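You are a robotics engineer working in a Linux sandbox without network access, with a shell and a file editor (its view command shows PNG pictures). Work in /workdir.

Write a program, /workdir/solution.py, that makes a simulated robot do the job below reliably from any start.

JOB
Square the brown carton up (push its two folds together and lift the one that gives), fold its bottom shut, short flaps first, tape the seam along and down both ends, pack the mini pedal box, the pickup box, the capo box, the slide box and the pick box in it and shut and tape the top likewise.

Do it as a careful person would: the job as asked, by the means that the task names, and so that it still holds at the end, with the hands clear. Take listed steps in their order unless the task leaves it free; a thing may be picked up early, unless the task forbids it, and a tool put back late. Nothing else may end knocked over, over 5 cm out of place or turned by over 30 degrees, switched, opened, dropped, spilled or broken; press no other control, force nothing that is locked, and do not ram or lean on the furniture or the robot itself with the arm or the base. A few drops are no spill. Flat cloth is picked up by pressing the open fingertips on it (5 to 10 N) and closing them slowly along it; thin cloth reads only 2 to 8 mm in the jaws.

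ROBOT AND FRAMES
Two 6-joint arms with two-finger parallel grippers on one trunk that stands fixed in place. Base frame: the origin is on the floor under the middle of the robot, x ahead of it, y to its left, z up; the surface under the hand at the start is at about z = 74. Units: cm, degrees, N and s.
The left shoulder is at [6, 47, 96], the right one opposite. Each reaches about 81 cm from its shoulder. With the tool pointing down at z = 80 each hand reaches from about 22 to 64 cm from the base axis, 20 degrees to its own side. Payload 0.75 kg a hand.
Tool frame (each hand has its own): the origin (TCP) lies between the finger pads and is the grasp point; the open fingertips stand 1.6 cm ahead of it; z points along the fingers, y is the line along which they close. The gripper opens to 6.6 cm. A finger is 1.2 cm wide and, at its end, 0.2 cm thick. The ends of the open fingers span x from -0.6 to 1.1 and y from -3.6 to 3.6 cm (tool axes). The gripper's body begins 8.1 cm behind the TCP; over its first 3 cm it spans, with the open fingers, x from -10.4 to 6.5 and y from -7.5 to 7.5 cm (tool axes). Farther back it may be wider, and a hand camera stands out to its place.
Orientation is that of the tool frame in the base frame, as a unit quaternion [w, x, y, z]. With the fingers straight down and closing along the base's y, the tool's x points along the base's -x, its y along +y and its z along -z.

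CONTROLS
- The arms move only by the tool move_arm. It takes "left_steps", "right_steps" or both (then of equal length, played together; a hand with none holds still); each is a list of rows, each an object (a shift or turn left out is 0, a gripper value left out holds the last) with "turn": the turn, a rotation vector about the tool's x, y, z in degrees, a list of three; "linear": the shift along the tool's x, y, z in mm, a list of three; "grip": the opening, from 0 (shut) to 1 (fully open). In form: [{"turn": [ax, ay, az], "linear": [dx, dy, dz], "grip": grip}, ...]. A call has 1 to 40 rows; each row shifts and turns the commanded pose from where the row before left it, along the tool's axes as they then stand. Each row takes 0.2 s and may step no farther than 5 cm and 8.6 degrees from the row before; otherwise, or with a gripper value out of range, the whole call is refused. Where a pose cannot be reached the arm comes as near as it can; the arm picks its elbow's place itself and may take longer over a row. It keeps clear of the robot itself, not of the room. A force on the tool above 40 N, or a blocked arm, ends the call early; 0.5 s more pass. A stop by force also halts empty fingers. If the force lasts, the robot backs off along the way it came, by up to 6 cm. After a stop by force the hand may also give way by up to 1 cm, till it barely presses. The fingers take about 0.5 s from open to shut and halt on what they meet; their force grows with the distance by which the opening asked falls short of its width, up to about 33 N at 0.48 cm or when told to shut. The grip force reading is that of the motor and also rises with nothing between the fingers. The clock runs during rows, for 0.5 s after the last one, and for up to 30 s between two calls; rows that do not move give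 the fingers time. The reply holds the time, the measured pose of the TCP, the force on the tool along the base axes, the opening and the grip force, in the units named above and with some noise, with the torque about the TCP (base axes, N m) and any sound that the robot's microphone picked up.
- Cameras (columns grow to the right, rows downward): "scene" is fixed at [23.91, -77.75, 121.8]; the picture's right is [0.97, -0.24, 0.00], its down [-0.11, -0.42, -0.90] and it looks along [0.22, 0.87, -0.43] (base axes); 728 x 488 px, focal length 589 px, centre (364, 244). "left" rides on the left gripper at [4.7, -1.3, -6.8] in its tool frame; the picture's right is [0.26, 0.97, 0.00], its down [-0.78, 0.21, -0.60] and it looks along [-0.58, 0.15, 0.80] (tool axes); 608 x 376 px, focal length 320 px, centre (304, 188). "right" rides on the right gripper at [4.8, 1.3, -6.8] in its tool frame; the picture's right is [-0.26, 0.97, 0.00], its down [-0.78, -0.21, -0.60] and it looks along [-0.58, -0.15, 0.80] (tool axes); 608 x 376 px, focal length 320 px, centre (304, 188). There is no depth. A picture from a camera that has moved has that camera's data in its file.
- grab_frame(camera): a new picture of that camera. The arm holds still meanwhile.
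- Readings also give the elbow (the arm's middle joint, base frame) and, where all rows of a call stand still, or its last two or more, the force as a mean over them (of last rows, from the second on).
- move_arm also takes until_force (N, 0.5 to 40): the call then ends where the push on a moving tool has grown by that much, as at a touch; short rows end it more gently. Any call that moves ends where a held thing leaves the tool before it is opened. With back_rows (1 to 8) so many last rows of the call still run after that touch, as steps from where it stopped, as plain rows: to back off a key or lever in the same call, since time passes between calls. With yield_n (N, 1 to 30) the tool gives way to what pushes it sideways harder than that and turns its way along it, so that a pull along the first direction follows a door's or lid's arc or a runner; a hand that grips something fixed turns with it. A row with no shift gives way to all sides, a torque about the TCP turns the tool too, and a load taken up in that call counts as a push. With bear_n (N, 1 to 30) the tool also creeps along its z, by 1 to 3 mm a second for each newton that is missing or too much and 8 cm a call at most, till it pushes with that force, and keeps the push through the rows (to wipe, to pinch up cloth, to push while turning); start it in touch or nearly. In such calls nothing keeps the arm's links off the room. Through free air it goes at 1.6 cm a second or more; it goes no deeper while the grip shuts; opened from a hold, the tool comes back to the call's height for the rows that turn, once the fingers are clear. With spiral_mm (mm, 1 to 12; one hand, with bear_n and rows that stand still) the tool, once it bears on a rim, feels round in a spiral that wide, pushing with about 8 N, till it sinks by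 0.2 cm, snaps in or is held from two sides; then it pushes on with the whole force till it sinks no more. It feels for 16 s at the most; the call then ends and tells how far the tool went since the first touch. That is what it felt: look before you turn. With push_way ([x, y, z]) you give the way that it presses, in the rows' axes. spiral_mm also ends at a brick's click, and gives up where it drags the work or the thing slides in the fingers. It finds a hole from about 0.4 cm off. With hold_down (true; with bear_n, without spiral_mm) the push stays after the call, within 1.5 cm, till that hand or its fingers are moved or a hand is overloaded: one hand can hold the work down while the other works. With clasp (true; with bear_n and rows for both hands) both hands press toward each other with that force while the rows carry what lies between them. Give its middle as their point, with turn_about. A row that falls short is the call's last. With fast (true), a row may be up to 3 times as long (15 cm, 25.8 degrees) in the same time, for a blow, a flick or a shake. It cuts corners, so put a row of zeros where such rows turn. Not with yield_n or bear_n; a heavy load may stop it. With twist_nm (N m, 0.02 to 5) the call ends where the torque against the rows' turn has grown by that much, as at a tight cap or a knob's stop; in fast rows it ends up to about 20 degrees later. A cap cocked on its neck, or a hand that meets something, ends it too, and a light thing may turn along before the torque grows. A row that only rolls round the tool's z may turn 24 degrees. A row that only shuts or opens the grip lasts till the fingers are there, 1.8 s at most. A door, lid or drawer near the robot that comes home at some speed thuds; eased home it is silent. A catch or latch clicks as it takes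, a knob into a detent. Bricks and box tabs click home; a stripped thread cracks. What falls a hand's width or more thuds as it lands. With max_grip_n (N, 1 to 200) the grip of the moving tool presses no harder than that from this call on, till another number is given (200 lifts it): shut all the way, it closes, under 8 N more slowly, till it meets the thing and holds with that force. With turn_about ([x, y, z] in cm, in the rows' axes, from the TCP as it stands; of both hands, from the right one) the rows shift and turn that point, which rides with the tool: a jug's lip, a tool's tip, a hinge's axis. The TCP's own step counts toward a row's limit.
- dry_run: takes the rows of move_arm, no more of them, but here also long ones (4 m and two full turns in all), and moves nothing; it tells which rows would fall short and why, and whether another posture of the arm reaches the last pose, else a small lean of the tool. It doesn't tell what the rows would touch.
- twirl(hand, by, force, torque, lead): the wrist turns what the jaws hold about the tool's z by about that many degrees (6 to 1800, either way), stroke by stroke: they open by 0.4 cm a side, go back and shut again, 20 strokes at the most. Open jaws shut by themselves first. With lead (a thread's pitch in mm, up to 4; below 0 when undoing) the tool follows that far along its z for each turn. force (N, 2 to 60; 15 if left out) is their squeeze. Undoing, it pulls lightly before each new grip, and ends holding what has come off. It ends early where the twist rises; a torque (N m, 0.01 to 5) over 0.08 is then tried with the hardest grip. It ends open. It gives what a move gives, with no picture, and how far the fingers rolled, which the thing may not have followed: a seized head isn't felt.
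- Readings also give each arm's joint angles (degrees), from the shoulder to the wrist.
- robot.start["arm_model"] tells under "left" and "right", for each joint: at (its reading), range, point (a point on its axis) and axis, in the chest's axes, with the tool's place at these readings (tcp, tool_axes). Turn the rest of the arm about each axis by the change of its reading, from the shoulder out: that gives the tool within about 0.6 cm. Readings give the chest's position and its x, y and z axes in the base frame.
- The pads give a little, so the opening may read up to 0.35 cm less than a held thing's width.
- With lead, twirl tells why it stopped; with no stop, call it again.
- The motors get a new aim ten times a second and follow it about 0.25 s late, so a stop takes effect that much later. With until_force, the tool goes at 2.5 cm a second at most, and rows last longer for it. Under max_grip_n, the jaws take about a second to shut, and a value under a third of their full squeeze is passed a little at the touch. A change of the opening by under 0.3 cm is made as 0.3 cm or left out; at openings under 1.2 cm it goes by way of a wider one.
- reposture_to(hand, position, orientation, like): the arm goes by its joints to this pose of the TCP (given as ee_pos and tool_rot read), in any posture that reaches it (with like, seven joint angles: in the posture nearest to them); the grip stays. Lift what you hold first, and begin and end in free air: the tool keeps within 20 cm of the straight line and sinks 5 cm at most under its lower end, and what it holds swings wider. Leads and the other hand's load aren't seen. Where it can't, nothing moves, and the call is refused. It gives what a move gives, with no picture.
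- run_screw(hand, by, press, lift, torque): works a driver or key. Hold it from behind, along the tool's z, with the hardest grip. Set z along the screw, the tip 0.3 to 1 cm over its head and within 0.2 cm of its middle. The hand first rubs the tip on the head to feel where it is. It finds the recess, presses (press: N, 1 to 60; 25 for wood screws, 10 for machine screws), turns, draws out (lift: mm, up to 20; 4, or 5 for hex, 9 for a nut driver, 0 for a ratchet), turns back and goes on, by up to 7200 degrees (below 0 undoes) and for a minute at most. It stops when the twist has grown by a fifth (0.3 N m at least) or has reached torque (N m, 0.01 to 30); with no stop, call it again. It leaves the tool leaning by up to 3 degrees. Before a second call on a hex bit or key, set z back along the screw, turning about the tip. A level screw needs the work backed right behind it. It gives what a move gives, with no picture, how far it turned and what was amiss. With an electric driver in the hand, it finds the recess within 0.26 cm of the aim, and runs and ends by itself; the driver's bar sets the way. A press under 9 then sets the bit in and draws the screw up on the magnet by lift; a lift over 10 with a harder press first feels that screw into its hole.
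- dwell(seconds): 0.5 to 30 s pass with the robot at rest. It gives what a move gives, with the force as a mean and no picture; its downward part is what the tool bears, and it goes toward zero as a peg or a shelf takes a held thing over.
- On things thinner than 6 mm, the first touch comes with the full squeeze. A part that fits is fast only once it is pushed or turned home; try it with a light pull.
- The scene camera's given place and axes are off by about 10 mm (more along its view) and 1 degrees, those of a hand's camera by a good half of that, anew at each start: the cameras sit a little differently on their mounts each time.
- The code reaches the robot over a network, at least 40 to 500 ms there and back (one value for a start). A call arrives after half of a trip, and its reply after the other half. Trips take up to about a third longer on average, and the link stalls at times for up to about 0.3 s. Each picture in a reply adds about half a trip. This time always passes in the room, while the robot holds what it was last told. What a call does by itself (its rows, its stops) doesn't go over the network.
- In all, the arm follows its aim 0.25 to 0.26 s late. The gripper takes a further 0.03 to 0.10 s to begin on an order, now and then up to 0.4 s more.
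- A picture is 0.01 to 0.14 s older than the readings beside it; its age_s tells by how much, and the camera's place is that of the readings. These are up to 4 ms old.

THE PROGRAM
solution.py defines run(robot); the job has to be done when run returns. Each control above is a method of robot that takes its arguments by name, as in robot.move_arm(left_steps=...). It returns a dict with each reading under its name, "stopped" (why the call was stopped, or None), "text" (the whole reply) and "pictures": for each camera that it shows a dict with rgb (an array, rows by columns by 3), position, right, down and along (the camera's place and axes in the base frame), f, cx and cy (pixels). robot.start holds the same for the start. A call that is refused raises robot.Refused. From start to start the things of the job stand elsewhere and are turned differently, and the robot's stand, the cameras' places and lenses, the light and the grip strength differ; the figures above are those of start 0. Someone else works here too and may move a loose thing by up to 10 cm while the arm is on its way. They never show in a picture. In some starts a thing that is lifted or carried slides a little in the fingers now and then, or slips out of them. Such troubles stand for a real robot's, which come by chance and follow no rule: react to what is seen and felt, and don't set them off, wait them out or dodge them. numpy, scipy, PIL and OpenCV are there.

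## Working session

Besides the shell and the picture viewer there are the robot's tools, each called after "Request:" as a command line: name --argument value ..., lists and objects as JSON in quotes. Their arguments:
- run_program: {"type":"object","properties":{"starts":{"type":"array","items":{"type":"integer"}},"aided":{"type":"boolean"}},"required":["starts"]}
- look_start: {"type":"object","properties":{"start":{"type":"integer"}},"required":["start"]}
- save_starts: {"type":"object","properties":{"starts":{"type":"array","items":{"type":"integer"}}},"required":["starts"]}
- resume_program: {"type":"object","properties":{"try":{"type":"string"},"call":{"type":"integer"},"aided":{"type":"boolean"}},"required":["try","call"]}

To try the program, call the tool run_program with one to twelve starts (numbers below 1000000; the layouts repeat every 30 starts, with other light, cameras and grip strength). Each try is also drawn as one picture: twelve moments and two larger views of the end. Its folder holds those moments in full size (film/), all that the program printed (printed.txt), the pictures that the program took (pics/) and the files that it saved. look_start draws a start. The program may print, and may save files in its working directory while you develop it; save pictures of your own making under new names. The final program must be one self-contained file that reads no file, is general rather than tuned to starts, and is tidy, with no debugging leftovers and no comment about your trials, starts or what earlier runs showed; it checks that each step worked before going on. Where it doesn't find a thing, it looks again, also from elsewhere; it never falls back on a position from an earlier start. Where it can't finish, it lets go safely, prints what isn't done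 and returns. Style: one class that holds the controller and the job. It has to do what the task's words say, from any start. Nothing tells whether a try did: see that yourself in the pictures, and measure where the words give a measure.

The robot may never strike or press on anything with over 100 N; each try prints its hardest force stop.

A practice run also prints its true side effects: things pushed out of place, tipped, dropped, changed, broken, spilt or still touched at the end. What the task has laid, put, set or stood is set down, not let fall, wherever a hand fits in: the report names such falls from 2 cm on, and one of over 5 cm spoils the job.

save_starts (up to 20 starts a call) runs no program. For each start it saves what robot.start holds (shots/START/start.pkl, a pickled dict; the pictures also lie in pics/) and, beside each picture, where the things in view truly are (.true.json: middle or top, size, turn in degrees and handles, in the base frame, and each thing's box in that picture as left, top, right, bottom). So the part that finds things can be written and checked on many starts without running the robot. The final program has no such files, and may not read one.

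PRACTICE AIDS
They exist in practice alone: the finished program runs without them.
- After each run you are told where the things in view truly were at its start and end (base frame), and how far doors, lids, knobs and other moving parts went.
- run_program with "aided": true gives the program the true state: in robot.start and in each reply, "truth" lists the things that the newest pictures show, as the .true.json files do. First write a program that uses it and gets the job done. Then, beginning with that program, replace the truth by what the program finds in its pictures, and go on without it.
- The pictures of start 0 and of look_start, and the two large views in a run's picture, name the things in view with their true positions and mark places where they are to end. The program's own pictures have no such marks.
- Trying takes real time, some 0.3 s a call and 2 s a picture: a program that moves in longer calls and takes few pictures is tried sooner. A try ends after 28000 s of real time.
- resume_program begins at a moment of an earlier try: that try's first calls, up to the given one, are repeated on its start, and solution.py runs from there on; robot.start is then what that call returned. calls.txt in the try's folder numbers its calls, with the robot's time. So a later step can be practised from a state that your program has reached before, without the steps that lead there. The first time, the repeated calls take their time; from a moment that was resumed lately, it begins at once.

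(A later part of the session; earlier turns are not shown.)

Request:
run_program --starts '[3,12,18,26]' --aided true

```text
start 3: the program ran to its end; ended at 350 s after 163 calls; force stops 1, the hardest at 40 N; side effects: none; picture: runs/049_start3/film.png
truly, at the start (base frame, cm): brown carton middle [46.4, -13.6, 74.2], turned -95.0 degrees; mini pedal box middle [57.1, 21.0, 76.6], turned -179.0 degrees; brown carton inside top [42.0, -13.2, 82.3], turned -95.0 degrees; pickup box middle [43.1, 20.8, 76.0], turned -179.0 degrees; capo box middle [59.9, 30.2, 75.6], turned 179.0 degrees; slide box middle [49.1, 30.1, 76.0], turned 179.0 degrees; pick box middle [39.3, 29.9, 75.4], turned -178.0 degrees; brown carton left bottom flap middle [38.0, -9.8, 74.8], turned to 0.0 degrees (shut 90.0, open 0.0); brown carton front bottom flap middle [37.3, -12.7, 74.2], turned to 0.0 degrees (shut 90.0, open 0.0); brown carton left wall middle [46.7, -10.6, 74.8], turned to 2.0 degrees (shut 90.0, open 0.0); blue order tray middle [49.8, 25.5, 74.6], turned 91.0 degrees; brown carton back bottom flap middle [35.9, -28.7, 75.1], turned to 0.0 degrees (shut 90.0, open 0.0); brown carton right bottom flap middle [36.0, -31.7, 74.5], turned to -0.0 degrees (shut 90.0, open 0.0); brown carton back wall middle [45.0, -29.5, 75.1], turned to 178.0 degrees (shut 90.0, open 0.0); brown carton left top flap middle [55.4, -11.3, 74.8], turned to 0.0 degrees (shut 90.0, open 0.0); brown carton front top flap middle [55.5, -14.4, 74.2], turned to 0.0 degrees (shut 90.0, open 0.0)
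truly, at the end (base frame, cm): brown carton middle [38.3, -1.5, 74.2], turned -78.0 degrees; mini pedal box middle [57.1, 21.0, 76.6], turned -179.0 degrees; brown carton inside top [33.9, -2.5, 82.3], turned -78.0 degrees; pickup box middle [43.1, 20.8, 76.0], turned -179.0 degrees; capo box middle [59.9, 30.2, 75.6], turned 179.0 degrees; slide box middle [49.1, 30.1, 76.0], turned 179.0 degrees; pick box middle [39.3, 29.9, 75.4], turned -178.0 degrees; brown carton back bottom flap middle [32.4, -17.9, 80.7], turned to 0.0 degrees (shut 90.0, open 0.0); brown carton back wall middle [41.3, -16.0, 80.7], turned to 157.4 degrees (shut 90.0, open 0.0); brown carton right bottom flap middle [33.5, -21.4, 77.3], turned to 0.4 degrees (shut 90.0, open 0.0); brown carton right wall middle [42.1, -19.6, 77.3], turned to 22.6 degrees (shut 90.0, open 0.0); brown carton back top flap middle [50.3, -14.1, 80.7], turned to 0.1 degrees (shut 90.0, open 0.0); brown carton left bottom flap middle [28.9, 0.2, 77.6], turned to 0.2 degrees (shut 90.0, open 0.0); brown carton front bottom flap middle [29.3, -3.4, 74.2], turned to 0.2 degrees (shut 90.0, open 0.0); blue order tray middle [49.8, 25.5, 74.6], turned 91.0 degrees; brown carton left wall middle [37.5, 2.1, 77.6], turned to 22.6 degrees (shut 90.0, open 0.0)
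truly, parts that move: brown carton left bottom flap turns from 90 (shut) to 0 (open) degrees: 0 at the start, 0 to 0.2 on the way, 0.2 at the end; brown carton front bottom flap turns from 90 (shut) to 0 (open) degrees: 0 at the start, 0 to 0.3 on the way, 0.2 at the end; brown carton left wall turns from 90 (shut) to 0 (open) degrees: 2 at the start, 2 to 83.9 on the way, 22.6 at the end; brown carton back bottom flap turns from 90 (shut) to 0 (open) degrees: 0 at the start, 0 to 0 on the way, 0 at the end; brown carton right bottom flap turns from 90 (shut) to 0 (open) degrees: -0 at the start, -0 to 0.5 on the way, 0.4 at the end; brown carton back wall turns from 90 (shut) to 0 (open) degrees: 178 at the start, 96.1 to 178 on the way, 157.4 at the end; brown carton left top flap turns from 90 (shut) to 0 (open) degrees: 0 at the start, -0.1 to 0 on the way, -0 at the end; brown carton front top flap turns from 90 (shut) to 0 (open) degrees: 0 at the start, 0 to 0.7 on the way, 0.5 at the end
   pts 400 top err 0.01 ground (46.4,-13.6,74.0,-95) gun (45.7,-46.8,76.9,-8) rel (33.2,2.2,2.9,87)
  STOP 138 stopped in row 6 (left hand): the force on the tool passed its limit at 40 N (the readings are from after the stop); the commanded pose is now the mea
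TROUBLE in stand there is no room to stand the carton up 1076
room:26@58 turns:34@72 place:90@199 trials:101@222 square:142@294 stand:162@343 end 350

start 12: the program ran to its end; ended at 228 s after 111 calls; force stops 0; side effects: none; picture: runs/049_start12/film.png
truly, at the start (base frame, cm): brown carton middle [42.4, -23.2, 74.2], turned -91.0 degrees; mini pedal box middle [54.3, 17.9, 76.6], turned -114.0 degrees; brown carton inside top [37.9, -23.1, 82.3], turned -91.0 degrees; pickup box middle [48.6, 5.1, 76.0], turned -114.0 degrees; capo box middle [47.2, 24.4, 75.6], turned -116.0 degrees; slide box middle [42.8, 14.6, 76.0], turned -116.0 degrees; pick box middle [38.7, 5.6, 75.4], turned -113.0 degrees; blue order tray middle [47.2, 13.2, 74.6], turned 156.0 degrees; brown carton left bottom flap middle [33.7, -20.0, 74.8], turned to 0.0 degrees (shut 90.0, open 0.0); brown carton front bottom flap middle [33.3, -23.0, 74.2], turned to 0.0 degrees (shut 90.0, open 0.0); brown carton left wall middle [42.5, -20.2, 74.8], turned to 2.0 degrees (shut 90.0, open 0.0); brown carton back bottom flap middle [33.0, -39.0, 75.1], turned to 0.0 degrees (shut 90.0, open 0.0); brown carton back wall middle [42.1, -39.2, 75.1], turned to 178.0 degrees (shut 90.0, open 0.0); brown carton left top flap middle [51.2, -20.3, 74.8], turned to 0.0 degrees (shut 90.0, open 0.0); brown carton front top flap middle [51.5, -23.3, 74.2], turned to 0.0 degrees (shut 90.0, open 0.0); brown carton right bottom flap middle [33.3, -42.0, 74.5], turned to -0.0 degrees (shut 90.0, open 0.0)
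truly, at the end (base frame, cm): brown carton middle [35.6, -15.4, 74.7], turned -89.0 degrees; mini pedal box middle [54.3, 17.9, 76.6], turned -114.0 degrees; brown carton inside top [31.1, -15.9, 82.9], turned -89.0 degrees; pickup box middle [48.6, 5.1, 76.0], turned -114.0 degrees; capo box middle [47.2, 24.4, 75.6], turned -116.0 degrees; slide box middle [42.8, 14.6, 76.0], turned -116.0 degrees; pick box middle [38.7, 5.6, 75.4], turned -113.0 degrees; brown carton back bottom flap middle [26.7, -30.9, 79.7], turned to 0.1 degrees (shut 90.0, open 0.0); brown carton back wall middle [35.9, -30.7, 79.7], turned to 160.5 degrees (shut 90.0, open 0.0); brown carton right bottom flap middle [27.2, -34.3, 76.5], turned to -0.1 degrees (shut 90.0, open 0.0); brown carton right wall middle [35.9, -34.1, 76.5], turned to 19.5 degrees (shut 90.0, open 0.0); brown carton back top flap middle [45.0, -30.5, 79.7], turned to 0.1 degrees (shut 90.0, open 0.0); brown carton left bottom flap middle [26.7, -12.2, 77.9], turned to 0.0 degrees (shut 90.0, open 0.0); brown carton front bottom flap middle [26.4, -15.6, 74.8], turned to 0.6 degrees (shut 90.0, open 0.0); brown carton left wall middle [35.5, -12.0, 77.9], turned to 19.5 degrees (shut 90.0, open 0.0); blue order tray middle [47.2, 13.2, 74.6], turned 156.0 degrees
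truly, parts that move: brown carton left bottom flap turns from 90 (shut) to 0 (open) degrees: 0 at the start, 0 to 0 on the way, 0 at the end; brown carton front bottom flap turns from 90 (shut) to 0 (open) degrees: 0 at the start, 0 to 0.6 on the way, 0.6 at the end; brown carton left wall turns from 90 (shut) to 0 (open) degrees: 2 at the start, 2 to 82.4 on the way, 19.5 at the end; brown carton back bottom flap turns from 90 (shut) to 0 (open) degrees: 0 at the start, 0 to 0.1 on the way, 0.1 at the end; brown carton back wall turns from 90 (shut) to 0 (open) degrees: 178 at the start, 97.6 to 178 on the way, 160.5 at the end; brown carton left top flap turns from 90 (shut) to 0 (open) degrees: 0 at the start, 0 to 0.1 on the way, 0.1 at the end; brown carton front top flap turns from 90 (shut) to 0 (open) degrees: 0 at the start, 0 to 1.1 on the way, 1.1 at the end; brown carton right bottom flap turns from 90 (shut) to 0 (open) degrees: -0 at the start, -0.1 to -0 on the way, -0.1 at the end
   pts 526 top err 0.01 ground (42.4,-23.2,74.0,-91) gun (41.5,-63.0,76.9,0) rel (39.8,-0.2,2.9,91)
TROUBLE in stand there is no room to stand the carton up 1076
room:26@54 place:27@55 trials:48@103 square:90@177 stand:110@221 end 228

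start 18: the program ran to its end; ended at 140 s after 83 calls; force stops 0; side effects: order carton is still touched; picture: runs/049_start18/film.png
truly, at the start (base frame, cm): mini pedal box middle [41.1, -1.5, 76.6], turned 124.0 degrees; brown carton inside top [27.5, -29.3, 82.3], turned -107.0 degrees; pickup box middle [33.3, 10.1, 76.0], turned 124.0 degrees; capo box middle [50.4, 1.1, 75.6], turned 122.0 degrees; slide box middle [44.4, 10.1, 76.0], turned 122.0 degrees; pick box middle [38.9, 18.3, 75.4], turned 125.0 degrees; brown carton left wall middle [32.6, -27.7, 74.8], turned to 2.0 degrees (shut 90.0, open 0.0); brown carton left top flap middle [41.0, -30.2, 74.8], turned to 0.0 degrees (shut 90.0, open 0.0); brown carton left bottom flap middle [24.2, -25.2, 74.8], turned to 0.0 degrees (shut 90.0, open 0.0); brown carton front top flap middle [40.5, -33.2, 74.2], turned to 0.0 degrees (shut 90.0, open 0.0); brown carton front bottom flap middle [23.0, -28.0, 74.2], turned to 0.0 degrees (shut 90.0, open 0.0); brown carton back wall middle [27.1, -45.9, 75.1], turned to 178.0 degrees (shut 90.0, open 0.0); brown carton back top flap middle [35.8, -48.5, 75.1], turned to 0.0 degrees (shut 90.0, open 0.0); brown carton back bottom flap middle [18.3, -43.3, 75.1], turned to 0.0 degrees (shut 90.0, open 0.0); brown carton right wall middle [26.2, -48.8, 74.5], turned to 2.0 degrees (shut 90.0, open 0.0); brown carton right top flap middle [34.6, -51.3, 74.5], turned to -0.0 degrees (shut 90.0, open 0.0)
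truly, at the end (base frame, cm): mini pedal box middle [41.1, -1.5, 76.6], turned 124.0 degrees; brown carton inside top [30.8, -29.1, 82.3], turned -94.0 degrees; pickup box middle [33.3, 10.1, 76.0], turned 124.0 degrees; capo box middle [50.4, 1.1, 75.6], turned 122.0 degrees; slide box middle [44.4, 10.1, 76.0], turned 122.0 degrees; pick box middle [38.9, 18.3, 75.4], turned 125.0 degrees; brown carton right wall middle [34.0, -48.3, 74.5], turned to 2.0 degrees (shut 90.0, open 0.0); brown carton left wall middle [35.5, -26.4, 74.8], turned to 2.0 degrees (shut 90.0, open 0.0); brown carton back wall middle [34.2, -45.3, 75.1], turned to 178.0 degrees (shut 90.0, open 0.0); brown carton right bottom flap middle [25.3, -47.7, 74.5], turned to 0.0 degrees (shut 90.0, open 0.0); brown carton left bottom flap middle [26.8, -25.8, 74.8], turned to 0.0 degrees (shut 90.0, open 0.0); brown carton right top flap middle [42.7, -48.9, 74.5], turned to 0.0 degrees (shut 90.0, open 0.0); brown carton back bottom flap middle [25.1, -44.7, 75.1], turned to 0.2 degrees (shut 90.0, open 0.0); brown carton left top flap middle [44.2, -26.9, 74.8], turned to 0.0 degrees (shut 90.0, open 0.0); brown carton back top flap middle [43.3, -45.9, 75.1], turned to 0.1 degrees (shut 90.0, open 0.0); brown carton front bottom flap middle [26.2, -28.7, 74.2], turned to 0.1 degrees (shut 90.0, open 0.0)
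truly, parts that move: brown carton left wall turns from 90 (shut) to 0 (open) degrees: 2 at the start, 2 to 2 on the way, 2 at the end; brown carton left top flap turns from 90 (shut) to 0 (open) degrees: 0 at the start, 0 to 0 on the way, 0 at the end; brown carton left bottom flap turns from 90 (shut) to 0 (open) degrees: 0 at the start, 0 to 0 on the way, 0 at the end; brown carton front top flap turns from 90 (shut) to 0 (open) degrees: 0 at the start, 0 to 0 on the way, 0 at the end; brown carton front bottom flap turns from 90 (shut) to 0 (open) degrees: 0 at the start, 0 to 0.1 on the way, 0.1 at the end; brown carton back wall turns from 90 (shut) to 0 (open) degrees: 178 at the start, 178 to 178 on the way, 178 at the end; brown carton back top flap turns from 90 (shut) to 0 (open) degrees: 0 at the start, 0 to 0.1 on the way, 0.1 at the end; brown carton back bottom flap turns from 90 (shut) to 0 (open) degrees: 0 at the start, 0 to 0.2 on the way, 0.2 at the end
   pts 360 top err 0.00 ground (31.7,-30.6,74.0,-107) gun (37.5,-67.2,76.9,0) rel (33.4,16.1,2.9,107)
TROUBLE in square the left arm cannot follow its path 11
room:28@56 place:36@66 trials:47@90 square:80@135 end 140

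start 26: the program ran to its end; ended at 315 s after 162 calls; force stops 1, the hardest at 40 N; side effects: none; picture: runs/049_start26/film.png
truly, at the start (base frame, cm): mini pedal box middle [48.7, 33.0, 76.6], turned -19.0 degrees; brown carton inside top [31.8, -11.7, 82.3], turned -71.0 degrees; pickup box middle [62.0, 28.4, 76.0], turned -19.0 degrees; capo box middle [42.9, 25.2, 75.6], turned -21.0 degrees; slide box middle [53.1, 21.7, 76.0], turned -21.0 degrees; pick box middle [62.3, 18.5, 75.4], turned -18.0 degrees; brown carton left wall middle [35.0, -7.4, 74.8], turned to 2.0 degrees (shut 90.0, open 0.0); brown carton back wall middle [41.1, -25.4, 75.1], turned to 178.0 degrees (shut 90.0, open 0.0); brown carton front top flap middle [44.7, -7.4, 74.2], turned to 0.0 degrees (shut 90.0, open 0.0); brown carton left top flap middle [43.3, -4.6, 74.8], turned to 0.0 degrees (shut 90.0, open 0.0); brown carton back top flap middle [49.7, -22.5, 75.1], turned to 0.0 degrees (shut 90.0, open 0.0); brown carton front bottom flap middle [27.3, -13.2, 74.2], turned to 0.0 degrees (shut 90.0, open 0.0); brown carton left bottom flap middle [26.7, -10.2, 74.8], turned to 0.0 degrees (shut 90.0, open 0.0); brown carton right wall middle [42.1, -28.3, 74.5], turned to 2.0 degrees (shut 90.0, open 0.0); brown carton back bottom flap middle [32.4, -28.3, 75.1], turned to 0.0 degrees (shut 90.0, open 0.0); brown carton right top flap middle [50.3, -25.5, 74.5], turned to -0.0 degrees (shut 90.0, open 0.0)
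truly, at the end (base frame, cm): brown carton middle [36.5, -5.8, 74.2], turned -100.0 degrees; mini pedal box middle [48.7, 33.0, 76.6], turned -19.0 degrees; brown carton inside top [32.1, -5.0, 82.3], turned -100.0 degrees; pickup box middle [62.0, 28.4, 76.0], turned -19.0 degrees; capo box middle [42.9, 25.2, 75.6], turned -21.0 degrees; slide box middle [53.1, 21.7, 76.0], turned -21.0 degrees; pick box middle [62.3, 18.5, 75.4], turned -18.0 degrees; brown carton back bottom flap middle [24.8, -18.7, 80.7], turned to 0.1 degrees (shut 90.0, open 0.0); brown carton back wall middle [33.8, -20.3, 80.7], turned to 157.3 degrees (shut 90.0, open 0.0); brown carton right bottom flap middle [24.5, -22.4, 77.3], turned to 0.3 degrees (shut 90.0, open 0.0); brown carton right wall middle [33.1, -24.0, 77.3], turned to 22.7 degrees (shut 90.0, open 0.0); brown carton back top flap middle [42.8, -22.0, 80.8], turned to -0.3 degrees (shut 90.0, open 0.0); brown carton left bottom flap middle [28.5, -0.6, 77.6], turned to 0.3 degrees (shut 90.0, open 0.0); brown carton front bottom flap middle [27.5, -4.2, 74.2], turned to 0.1 degrees (shut 90.0, open 0.0); brown carton left wall middle [37.1, -2.2, 77.6], turned to 22.7 degrees (shut 90.0, open 0.0); brown carton right top flap middle [41.7, -25.5, 77.3], turned to 0.7 degrees (shut 90.0, open 0.0)
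truly, parts that move: brown carton left wall turns from 90 (shut) to 0 (open) degrees: 2 at the start, 2 to 83.3 on the way, 22.7 at the end; brown carton back wall turns from 90 (shut) to 0 (open) degrees: 178 at the start, 96.7 to 178 on the way, 157.3 at the end; brown carton front top flap turns from 90 (shut) to 0 (open) degrees: 0 at the start, 0 to 1.3 on the way, 0.4 at the end; brown carton left top flap turns from 90 (shut) to 0 (open) degrees: 0 at the start, -1.1 to 0 on the way, -0.2 at the end; brown carton back top flap turns from 90 (shut) to 0 (open) degrees: 0 at the start, -0.4 to 0 on the way, -0.3 at the end; brown carton front bottom flap turns from 90 (shut) to 0 (open) degrees: 0 at the start, 0 to 0.2 on the way, 0.1 at the end; brown carton left bottom flap turns from 90 (shut) to 0 (open) degrees: 0 at the start, 0 to 0.3 on the way, 0.3 at the end; brown carton right wall turns from 90 (shut) to 0 (open) degrees: 2 at the start, 2 to 83.3 on the way, 22.7 at the end
   pts 441 top err -0.01 ground (36.0,-10.3,74.0,-71) gun (42.3,-42.8,76.9,3) rel (32.8,-4.4,2.9,74)
  STOP 137 stopped in row 6 (left hand): the force on the tool passed its limit at 40 N (the readings are from after the stop); the commanded pose is now the mea
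TROUBLE in stand there is no room to stand the carton up 1076
room:26@51 turns:34@64 place:90@184 trials:101@208 square:141@266 stand:161@309 end 315
```

```bash
cd /workdir; cat > lg.sh <<'EOF'
#!/bin/bash
# ./lg.sh RUN STARTS... : compact logs
r=$1; shift; for s in "$@"; do echo "== $s"; sed -e 's/U\[0, 0, 0, 0\] //; s/L\[0, 0, 0, 0\]//; s/up-\?0.00 //; s/up-\?1.00 //; s/, /,/g; s/-0\.0\([],]\)/0\1/g; s/\.0\([],) ]\)/\1/g; s/^ *//' /workdir/runs/${r}_start$s/log.txt | grep -Ev "${SKIP:-NOTHING}" | uniq; done
EOF
chmod +x lg.sh; SKIP='slid' ./lg.sh 049 3 26
```

```text
== 3
30 handle 2.23 e [-0.1,0,0.1] [-0.2,-0.1,-0.2] F [4,-6,2] [-5,0,5] (45.7,-21.4,74.6,-95) sh2 
carton (39.4,-18.7,74.6,-97) sh2 
42 TURN 10 0 0 14 e [0,0.2,0] [0.2,0.1,-1.8] F [3,-1,1] [-1,0,-7] (39.4,-18.7,74.6,-97) sh2 
carton (39.6,-18.5,74.6,-90) sh2 
50 TURN 10 2 2 -14 e [-0.1,0.3,0] [0,0,-0.6] F [3,-1,2] [-1,-1,-6] (39.6,-18.5,74.6,-90) sh2 
carton (40.2,-17.3,74.6,-101) sh2 
58 TURN 3 2 2 14 e [-0.2,0.1,0] [0.2,0,-1.8] F [2,0,0] [-1,0,-7] (40.2,-17.3,74.6,-101) sh2 
carton (40.8,-16.8,74.6,-98) sh2 
66 TURN 12 0 0 14 e [-0.1,0,0.2] [0.2,0.2,-2] F [0,0,0] [-1,-1,-7] (40.8,-16.8,74.6,-98) sh2 
carton (40.3,-16.7,74.6,-86) sh2 
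74 TURN 12 3 1 -14 e [0.1,-0.1,0.4] [0.1,0,-0.8] F [-4,-1,-2] [-1,-2,-6] (40.3,-16.7,74.6,-86) sh2 
carton (40.8,-15.4,74.6,-91) sh2 
82 TURN 10 3 1 14 e [0.1,0,0.2] [0.2,0.2,-1.3] F [-3,1,-1] [-1,0,-7] (40.8,-15.4,74.6,-91) sh2 
carton (40.9,-15.2,74.6,-86) sh2 
carton (39.8,-18.3,74.6,-85) sh2 
103 TRIAL 0 e [-0.2,-0.3,-0.6] [0,0.1,0] F [-2,6,1] [-4,-8,-3] (39.8,-18.3,74.6,-85) sh2 
107 edges [-11.6,0.17] [27.64,0.84]
108 edges [-10.45,0.17] [27.22,0.9]
109 edges [-10.7,0.18] [25.05,8.45]
110 opened 1 e [0.6,0.3,0.3] [0.4,-0.6,0.1] F [8,-4,-4] [0,-6,-7] (40,-16.7,78.5,-84) sh29 
carton (40,-17.5,75,-84) sh5 
114 TRIAL -0.2 e [-0.2,0,-0.2] [0.3,0,0.2] F [7,-8,-7] [-2,0,-7] (40,-17.5,75,-84) sh5 
117 edges [-11.66,0.19] [27.71,0.61]
118 edges [-10.39,0.16] [27.19,0.66]
119 edges [-10.71,0.2] [24.97,8.19]
120 opened 1 e [0.6,0.3,0.3] [0.4,-0.6,0] F [8,-4,-5] [0,-6,-8] (40.1,-15.9,78.7,-83) sh30 
carton (40.1,-16.9,75.1,-83) sh6 
124 TRIAL 0.2 e [0,-0.1,-0.1] [0.2,0,0.1] F [6,-8,-7] [-1,1,-8] (40.1,-16.9,75.1,-83) sh6 
127 edges [-11.67,0.2] [27.64,1.27]
128 edges [-10.47,0.17] [27.1,1.19]
129 edges [-10.71,0.17] [24.94,8.71]
130 opened 1 e [0.6,0.3,0.3] [0.2,-0.5,0.1] F [9,-3,-5] [0,-6,-7] (40.1,-15.2,78.9,-83) sh28 
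carton (40.1,-16.2,75.4,-83) sh7 
134 TRIAL -0.4 e [-0.2,0,-0.2] [0,-0.1,0.1] F [7,-8,-7] [-1,-1,-8] (40.1,-16.2,75.4,-83) sh7 
137 edges [-11.64,0.18] [27.67,0.47]
139 trouble stopped in row 6 (left hand): the force on the tool passed its limit at 40 N (the readings are from after the stop); the commanded pose is now the measured one e [0,0,0] [0,0,0] F [4,-4,-1] [-1,-1,0] (40.4,-15.8,75,-83) sh4 
carton (40.7,-15.3,75.3,-83) sh6 L[1,0,0,0]
145 edges [-11.47,0.21] [27.75,0.78]
146 edges [-10.38,0.14] [27.37,0.82]
147 edges [-10.64,0.15] [25.11,8.29]
148 opened 1 e [0.6,0.2,0.3] [0.3,-0.7,-0.1] F [7,-3,-4] [0,-5,-6] (40.8,-13.9,78.7,-83) sh30 L[1,0,0,0]
150 upright e [0.4,0,0.2] [0.3,-0.4,0] F [7,-6,-7] [-10,-9,-2] (39.8,-8.1,82.4,-82) sh84 L[1,0,0,0]
152 left gone e [0.2,-0.1,-0.1] [0.2,-0.1,0] F [9,-6,-4] [-8,-6,-1] (39.8,-8.8,77.4,-78) sh23 L[1,0,0,0]
154 over e [0.1,0.1,-0.1] [0.2,-0.1,0.1] F [4,-5,-4] [-9,-11,1] (39.8,-8.8,77.4,-78) sh23 
carton (39.8,-8.8,77.4,-78) sh23 
== 26
30 handle 2.17 e [0,0,0] [0,-0.1,-0.4] F [4,-7,2] [1,0,7] (38.5,-17.9,74.6,-71) sh2 
carton (40.1,-18.9,74.7,-84) sh2 
42 TURN 10 0 0 -14 e [-0.1,0,0.1] [0.2,0.2,-1.5] F [6,-2,2] [-2,0,-6] (40.1,-18.9,74.7,-84) sh2 
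carton (40.3,-18.6,74.7,-85) sh2 
50 TURN 10 2 2 -14 e [-0.1,0.2,-0.1] [0,0,-0.5] F [4,-2,2] [-1,-1,-6] (40.3,-18.6,74.7,-85) sh2 
carton (40.9,-17.2,74.6,-96) sh2 
58 TURN 3 2 2 14 e [-0.1,0.1,0] [0.1,0.2,-1.6] F [1,0,1] [-2,-1,-7] (40.9,-17.2,74.6,-96) sh2 
carton (42,-16.5,74.6,-91) sh2 
66 TURN 12 0 0 14 e [-0.1,-0.1,0.4] [-0.1,0.2,-1.6] F [-2,1,-1] [-2,-2,-7] (42,-16.5,74.6,-91) sh2 
carton (41.6,-16.5,74.7,-83) sh2 
74 TURN 12 3 1 -14 e [0,-0.1,0.4] [0,0,-0.8] F [-4,2,0] [-1,-1,-7] (41.6,-16.5,74.7,-83) sh2 
carton (42.7,-15.4,74.7,-89) sh2 
82 TURN 10 3 1 -14 e [0.1,-0.1,0.2] [0.1,0.1,-1.3] F [-2,1,2] [-1,-1,-7] (42.7,-15.4,74.7,-89) sh2 
carton (43.1,-14.4,74.6,-94) sh2 L[1,0,0,0]
carton (37,-18.7,74.6,-94) sh2 L[1,0,0,-1]
103 TRIAL 0 e [0.1,-0.3,0.1] [-0.2,-0.3,0] F [-4,9,0] [2,1,-6] (37,-18.7,74.6,-94) sh2 L[1,0,0,-1]
106 edges [-11.63,0.23] [27.75,0.98]
107 edges [-10.79,0.25] [26.98,0.94]
108 edges [-10.93,0.25] [24.92,8.41]
109 opened 1 e [1.1,0.4,0.4] [0.2,-0.6,0] F [10,-4,-5] [-1,-8,-7] (37.3,-17.7,78.4,-95) sh30 L[1,0,0,-1]
carton (35.5,-17.7,75.2,-97) sh6 L[1,0,0,-1]
113 TRIAL -0.2 e [0,-0.2,-0.2] [0.3,0,0] F [8,-8,-7] [-1,0,-8] (35.5,-17.7,75.2,-97) sh6 L[1,0,0,-1]
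116 edges [-11.73,0.22] [27.57,0.75]
117 edges [-10.95,0.24] [26.79,0.41]
118 edges [-11.13,0.24] [24.66,8.14]
119 opened 1 e [1,0.5,0.4] [0,-0.3,0] F [10,-3,-4] [-1,-6,-8] (35.9,-16.5,78.6,-98) sh31 L[1,0,0,-1]
carton (35.7,-17.7,75.2,-98) sh6 L[1,0,0,-1]
123 TRIAL 0.2 e [-0.1,0,-0.2] [0.1,0,-0.1] F [6,-7,-7] [-2,0,-8] (35.7,-17.7,75.2,-98) sh6 L[1,0,0,-1]
126 edges [-11.76,0.25] [27.67,1.18]
127 edges [-10.99,0.23] [26.7,0.89]
128 edges [-11.15,0.24] [24.69,8.48]
129 opened 1 e [1,0.5,0.4] [0,-0.3,-0.1] F [12,-4,-5] [-2,-6,-8] (36.1,-16.4,78.8,-99) up0.01 sh29 L[1,0,0,-1]
carton (34.1,-16.3,75.3,-102) sh7 L[1,0,0,-1]
133 TRIAL -0.4 e [0,0.1,-0.2] [0.1,-0.1,0.1] F [9,-9,-6] [0,-1,-8] (34.1,-16.3,75.3,-102) sh7 L[1,0,0,-1]
136 edges [-11.69,0.24] [27.61,0.49]
138 trouble stopped in row 6 (left hand): the force on the tool passed its limit at 40 N (the readings are from after the stop); the commanded pose is now the measured one e [0,0,0] [0,0,0] F [4,0,2] [0,-1,2] (34.2,-16.2,74.7,-102) sh2 L[1,0,0,-1]
carton (34.5,-16.1,81.1,-102) up-0.02 sh7 L[1,0,0,-1]
144 edges [-11.66,0.22] [27.59,0.93]
145 edges [-11.12,0.24] [26.64,0.62]
146 edges [-11.15,0.26] [24.64,8.26]
147 opened 1 e [0.8,0.5,0.4] [0,-0.3,-0.1] F [10,-3,-5] [-2,-4,-8] (35.1,-14.8,78.6,-103) sh31 L[0,1,0,0] thud
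149 upright e [0.6,0.3,0.3] [0.1,-0.1,0.1] F [8,-4,-7] [-8,-9,-1] (36.3,-9.1,82.4,-103) sh83 L[0,1,0,0]
151 left gone e [0,-0.1,-0.1] [0,0.1,0.1] F [-2,-1,-7] [-6,-5,0] (35.1,-13.1,77.5,-100) sh23 L[0,1,0,-1]
153 over e [0.2,0,0.2] [0.1,-0.1,0.1] F [4,-2,-6] [-8,-10,1] (35.1,-13.1,77.5,-100) sh23 
carton (35.1,-13.1,77.5,-100) sh23 
```

```bash
cd /workdir; SKIP='slid|press' ./lg.sh 049 12 18 | cut -c1-150; ls runs/049_start3/pics | tail -22 | tr '\n' ' '; cat tmp/crop.py
```

```text
== 12
carton (35.5,-32.2,74.6,-90) sh2 
carton (35.4,-34.2,74.6,-88) sh2 
50 TRIAL 0 e [0.1,-0.1,-0.1] [-0.2,0.1,-0.1] F [-6,15,-1] [6,4,0] (35.4,-34.2,74.6,-88) sh2 
53 edges [-11.54,0.07] [27.63,0.91]
54 edges [-10.17,0.06] [27.31,1.15]
55 edges [-10.85,0.07] [25.76,8.56]
56 opened 0 e [0.9,0.4,0.2] [0.3,-1.3,0.2] F [8,-6,-3] [-1,-15,-6] (35.7,-33.4,78.5,-88) sh2 
carton (35,-32.8,74.6,-88) sh2 
60 TRIAL -0.2 e [-0.2,0.1,-0.6] [0,0,-0.2] F [6,-12,-7] [-2,2,-9] (35,-32.8,74.6,-88) sh2 
63 edges [-11.5,0.1] [27.7,0.65]
64 edges [-10.23,0.07] [27.24,0.85]
65 edges [-10.93,0.05] [25.7,8.3]
66 opened 0 e [0.9,0.5,0.2] [0.3,-1.3,0.1] F [9,-6,-2] [-1,-15,-6] (35.5,-31.9,78.5,-88) sh2 
carton (35.2,-32.5,74.6,-89) sh2 
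70 TRIAL 0.2 e [-0.1,0.1,-0.4] [0.1,0,-0.2] F [6,-11,-7] [-2,2,-8] (35.2,-32.5,74.6,-89) sh2 
73 edges [-11.62,0.04] [27.65,1.14]
74 edges [-10.27,0.06] [27.2,1.3]
75 edges [-10.69,0.12] [24.88,8.57]
76 opened 1 e [0.6,0.2,0.3] [0.1,-0.5,0] F [10,-11,-6] [-1,-6,-8] (35.5,-31.4,78.4,-89) sh29 
carton (35.4,-32.2,75,-89) sh4 
80 TRIAL -0.4 e [0,0.1,-0.2] [-0.1,0,-0.1] F [9,-14,-6] [-3,1,-9] (35.4,-32.2,75,-89) sh4 
83 edges [-11.61,0.09] [27.74,0.54]
84 edges [-10.3,0.06] [27.18,0.74]
85 edges [-10.76,0.1] [24.81,8.04]
86 opened 1 e [0.6,0.3,0.2] [0.2,-0.4,0.1] F [11,-13,-5] [-2,-5,-8] (35.7,-31,78.5,-90) sh30 
carton (35.7,-32,75,-90) sh4 
93 edges [-11.63,0.09] [27.59,0.91]
94 edges [-10.4,0.08] [27.03,1.11]
95 edges [-10.78,0.1] [24.8,8.4]
96 opened 1 e [0.8,0.3,0.2] [0.1,-0.4,0] F [11,-12,-5] [-1,-5,-9] (36.1,-30.8,78.7,-91) sh29 
98 upright e [0.6,0.2,0.1] [0,-0.2,0.2] F [13,-16,-6] [-7,-3,-4] (36,-24.9,82.4,-91) sh82 
100 left gone e [0.1,-0.1,-0.3] [0.1,0,0.3] F [7,-9,-4] [-5,-2,-3] (35.7,-23,77.2,-89) sh20 
102 over e [0.1,0.1,-0.2] [-0.2,0,0.1] F [6,-9,-3] [-10,-7,2] (35.7,-23,77.2,-89) sh20 U[1,0,0,0] L[1,0,0,0]
carton (35.7,-23.1,77.2,-89) sh20 U[1,0,0,0] L[1,0,0,0]
== 18
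32 handle 2.17 e [-0.1,0.2,0.2] [-0.1,0.1,-0.2] F [3,-5,1] [0,-1,5] (29.4,-38.2,74.6,-107) sh2 
carton (34.5,-35.6,74.6,-94) sh2 
49 TRIAL 0 e [0,-0.2,0.3] [0.1,-0.1,0.1] F [-2,6,2] [5,3,1] (34.5,-35.6,74.6,-94) sh2 
52 edges [-11.53,0.2] [27.63,0.79]
53 edges [-10.55,0.2] [27.15,1.07]
54 edges [-10.93,0.3] [25.76,8.72]
55 opened 0 e [1.3,0.3,0.4] [0.3,-1.4,0.3] F [11,-8,-3] [-4,-15,-4] (35.3,-35.6,78.7,-94) sh2 
carton (34.8,-37.3,74.6,-94) sh2 
59 TRIAL -0.2 e [-0.1,0,0] [0,0,-0.1] F [10,-16,-6] [-2,1,-8] (34.8,-37.3,74.6,-94) sh2 
62 edges [-11.56,0.22] [27.63,0.63]
63 trouble the left arm cannot follow its path e [0.1,-0.1,0.3] [-0.1,0.1,-0.1] F [-11,18,6] [2,-2,4] (34.8,-37.3,74.6,-94) sh2 
carton (34.8,-37.3,74.6,-94) sh2 
66 TRIAL 0.2 e [0,-0.1,-0.2] [0.1,0,0] F [9,-18,-7] [-2,2,-7] (34.8,-37.3,74.6,-94) sh2 
69 edges [-11.56,0.23] [27.6,1.04]
70 trouble the left arm cannot follow its path e [0,-0.1,0.3] [0.1,0.1,-0.1] F [-10,18,7] [2,-3,4] (34.8,-37.3,74.6,-94) sh2 
carton (34.8,-37.3,74.6,-94) sh2 
73 TRIAL -0.4 e [-0.2,0,-0.1] [0.1,0.1,0] F [9,-17,-7] [-3,0,-7] (34.8,-37.3,74.6,-94) sh2 
76 edges [-11.54,0.19] [27.62,0.46]
77 trouble the left arm cannot follow its path e [0,-0.2,0.3] [0.1,0.1,-0.1] F [-9,18,8] [2,-3,5] (34.8,-37.3,74.7,-94) sh2 
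carton (34.8,-37.3,74.6,-94) sh2 
83 edges [-11.45,0.21] [27.44,0.86]
153_scene.json 153_scene.png 154_scene.json 154_scene.png 159_scene.json 159_scene.png 161_scene.json 161_scene.png 168_scene.json 168_scene.png 170_scene.json 170_scene.png 172_scene.json 172_scene.png 174_scene.json 174_scene.png 180_left.json 180_left.png 181_right.json 181_right.png 182_scene.json 182_scene.png import sys,glob,cv2,numpy as np
run=sorted(glob.glob('/workdir/runs/*'))[-1]
x0,y0,x1,y1,cols=map(int,sys.argv[1:6]); sc=float(sys.argv[6])
fs=[f for p in sys.argv[7:] for f in sorted(glob.glob(p if p.startswith('/') else run+'/'+p))]
ims=[]
for f in fs:
    im=cv2.resize(cv2.imread(f)[y0:y1,x0:x1],None,fx=sc,fy=sc,interpolation=cv2.INTER_CUBIC); cv2.putText(im,f.split('/')[-1][:-4],(3,14),0,.5,(0,255,255),1); ims.append(im)
h=max(i.shape[0] for i in ims); w=max(i.shape[1] for i in ims)
ims=[np.pad(i,((0,h-i.shape[0]),(0,w-i.shape[1]),(0,0))) for i in ims]
while len(ims)%cols: ims.append(ims[0]*0)
cv2.imwrite('/workdir/tmp/s.png',np.vstack([np.hstack(ims[i:i+cols]) for i in range(0,len(ims),cols)]))
```

```bash
cd /workdir && ls src dev tmp | head -150 && wc -l src/*.py dev/*.py
```

```text
dev:
ba.py
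base.py
cal0.py
dev2.py
e1.py
e10.py
e11.py
e12.py
e13.py
e14.py
e15.py
e16.py
e17.py
e18.py
e19.py
e2.py
e20.py
e21.py
e22.py
e23.py
e24.py
e25.py
e26.py
e27.py
e28.py
e29.py
e3.py
e4.py
e5.py
e6.py
e7.py
e8.py
e9.py
h.py
harness.py
kin.py
layouts.py
mock.py
old_control.py
old_geom.py
s1.py
s2.py
truth.py
x1.py
x2.py
x3.py
x4.py

src:
a_geom.py
b_things.py
c_vision.py
d_control.py
e_look.py
f_job.py

tmp:
a1.py
a2.py
a3.py
a4.py
a5.py
a6.py
crop.py
des.py
fr.py
fr2.py
fr3.py
fr4.py
g1.py
g2.py
hm.py
k1.py
lay.py
lib.py
m1.py
map.py
mock.py
plot.py
rect.py
s.png
sheet.py
t.py
t2.py
t3.py
tr0.pkl
tr10.pkl
tr20.pkl
v.py
   279 src/a_geom.py
    88 src/b_things.py
   203 src/c_vision.py
   298 src/d_control.py
    51 src/e_look.py
   357 src/f_job.py
    77 dev/ba.py
   115 dev/base.py
     2 dev/cal0.py
   137 dev/dev2.py
    21 dev/e1.py
    19 dev/e10.py
    16 dev/e11.py
    21 dev/e12.py
    24 dev/e13.py
    15 dev/e14.py
     4 dev/e15.py
    20 dev/e16.py
    19 dev/e17.py
    15 dev/e18.py
    23 dev/e19.py
    11 dev/e2.py
    15 dev/e20.py
    18 dev/e21.py
    16 dev/e22.py
    18 dev/e23.py
     7 dev/e24.py
    10 dev/e25.py
     7 dev/e26.py
    11 dev/e27.py
    43 dev/e28.py
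    30 dev/e29.py
    19 dev/e3.py
    12 dev/e4.py
    10 dev/e5.py
    11 dev/e6.py
    11 dev/e7.py
    17 dev/e8.py
    20 dev/e9.py
   108 dev/h.py
    83 dev/harness.py
    20 dev/kin.py
    27 dev/layouts.py
    56 dev/mock.py
   142 dev/old_control.py
   163 dev/old_geom.py
    15 dev/s1.py
    16 dev/s2.py
    43 dev/truth.py
     3 dev/x1.py
    47 dev/x2.py
    16 dev/x3.py
    10 dev/x4.py
  2839 total
```

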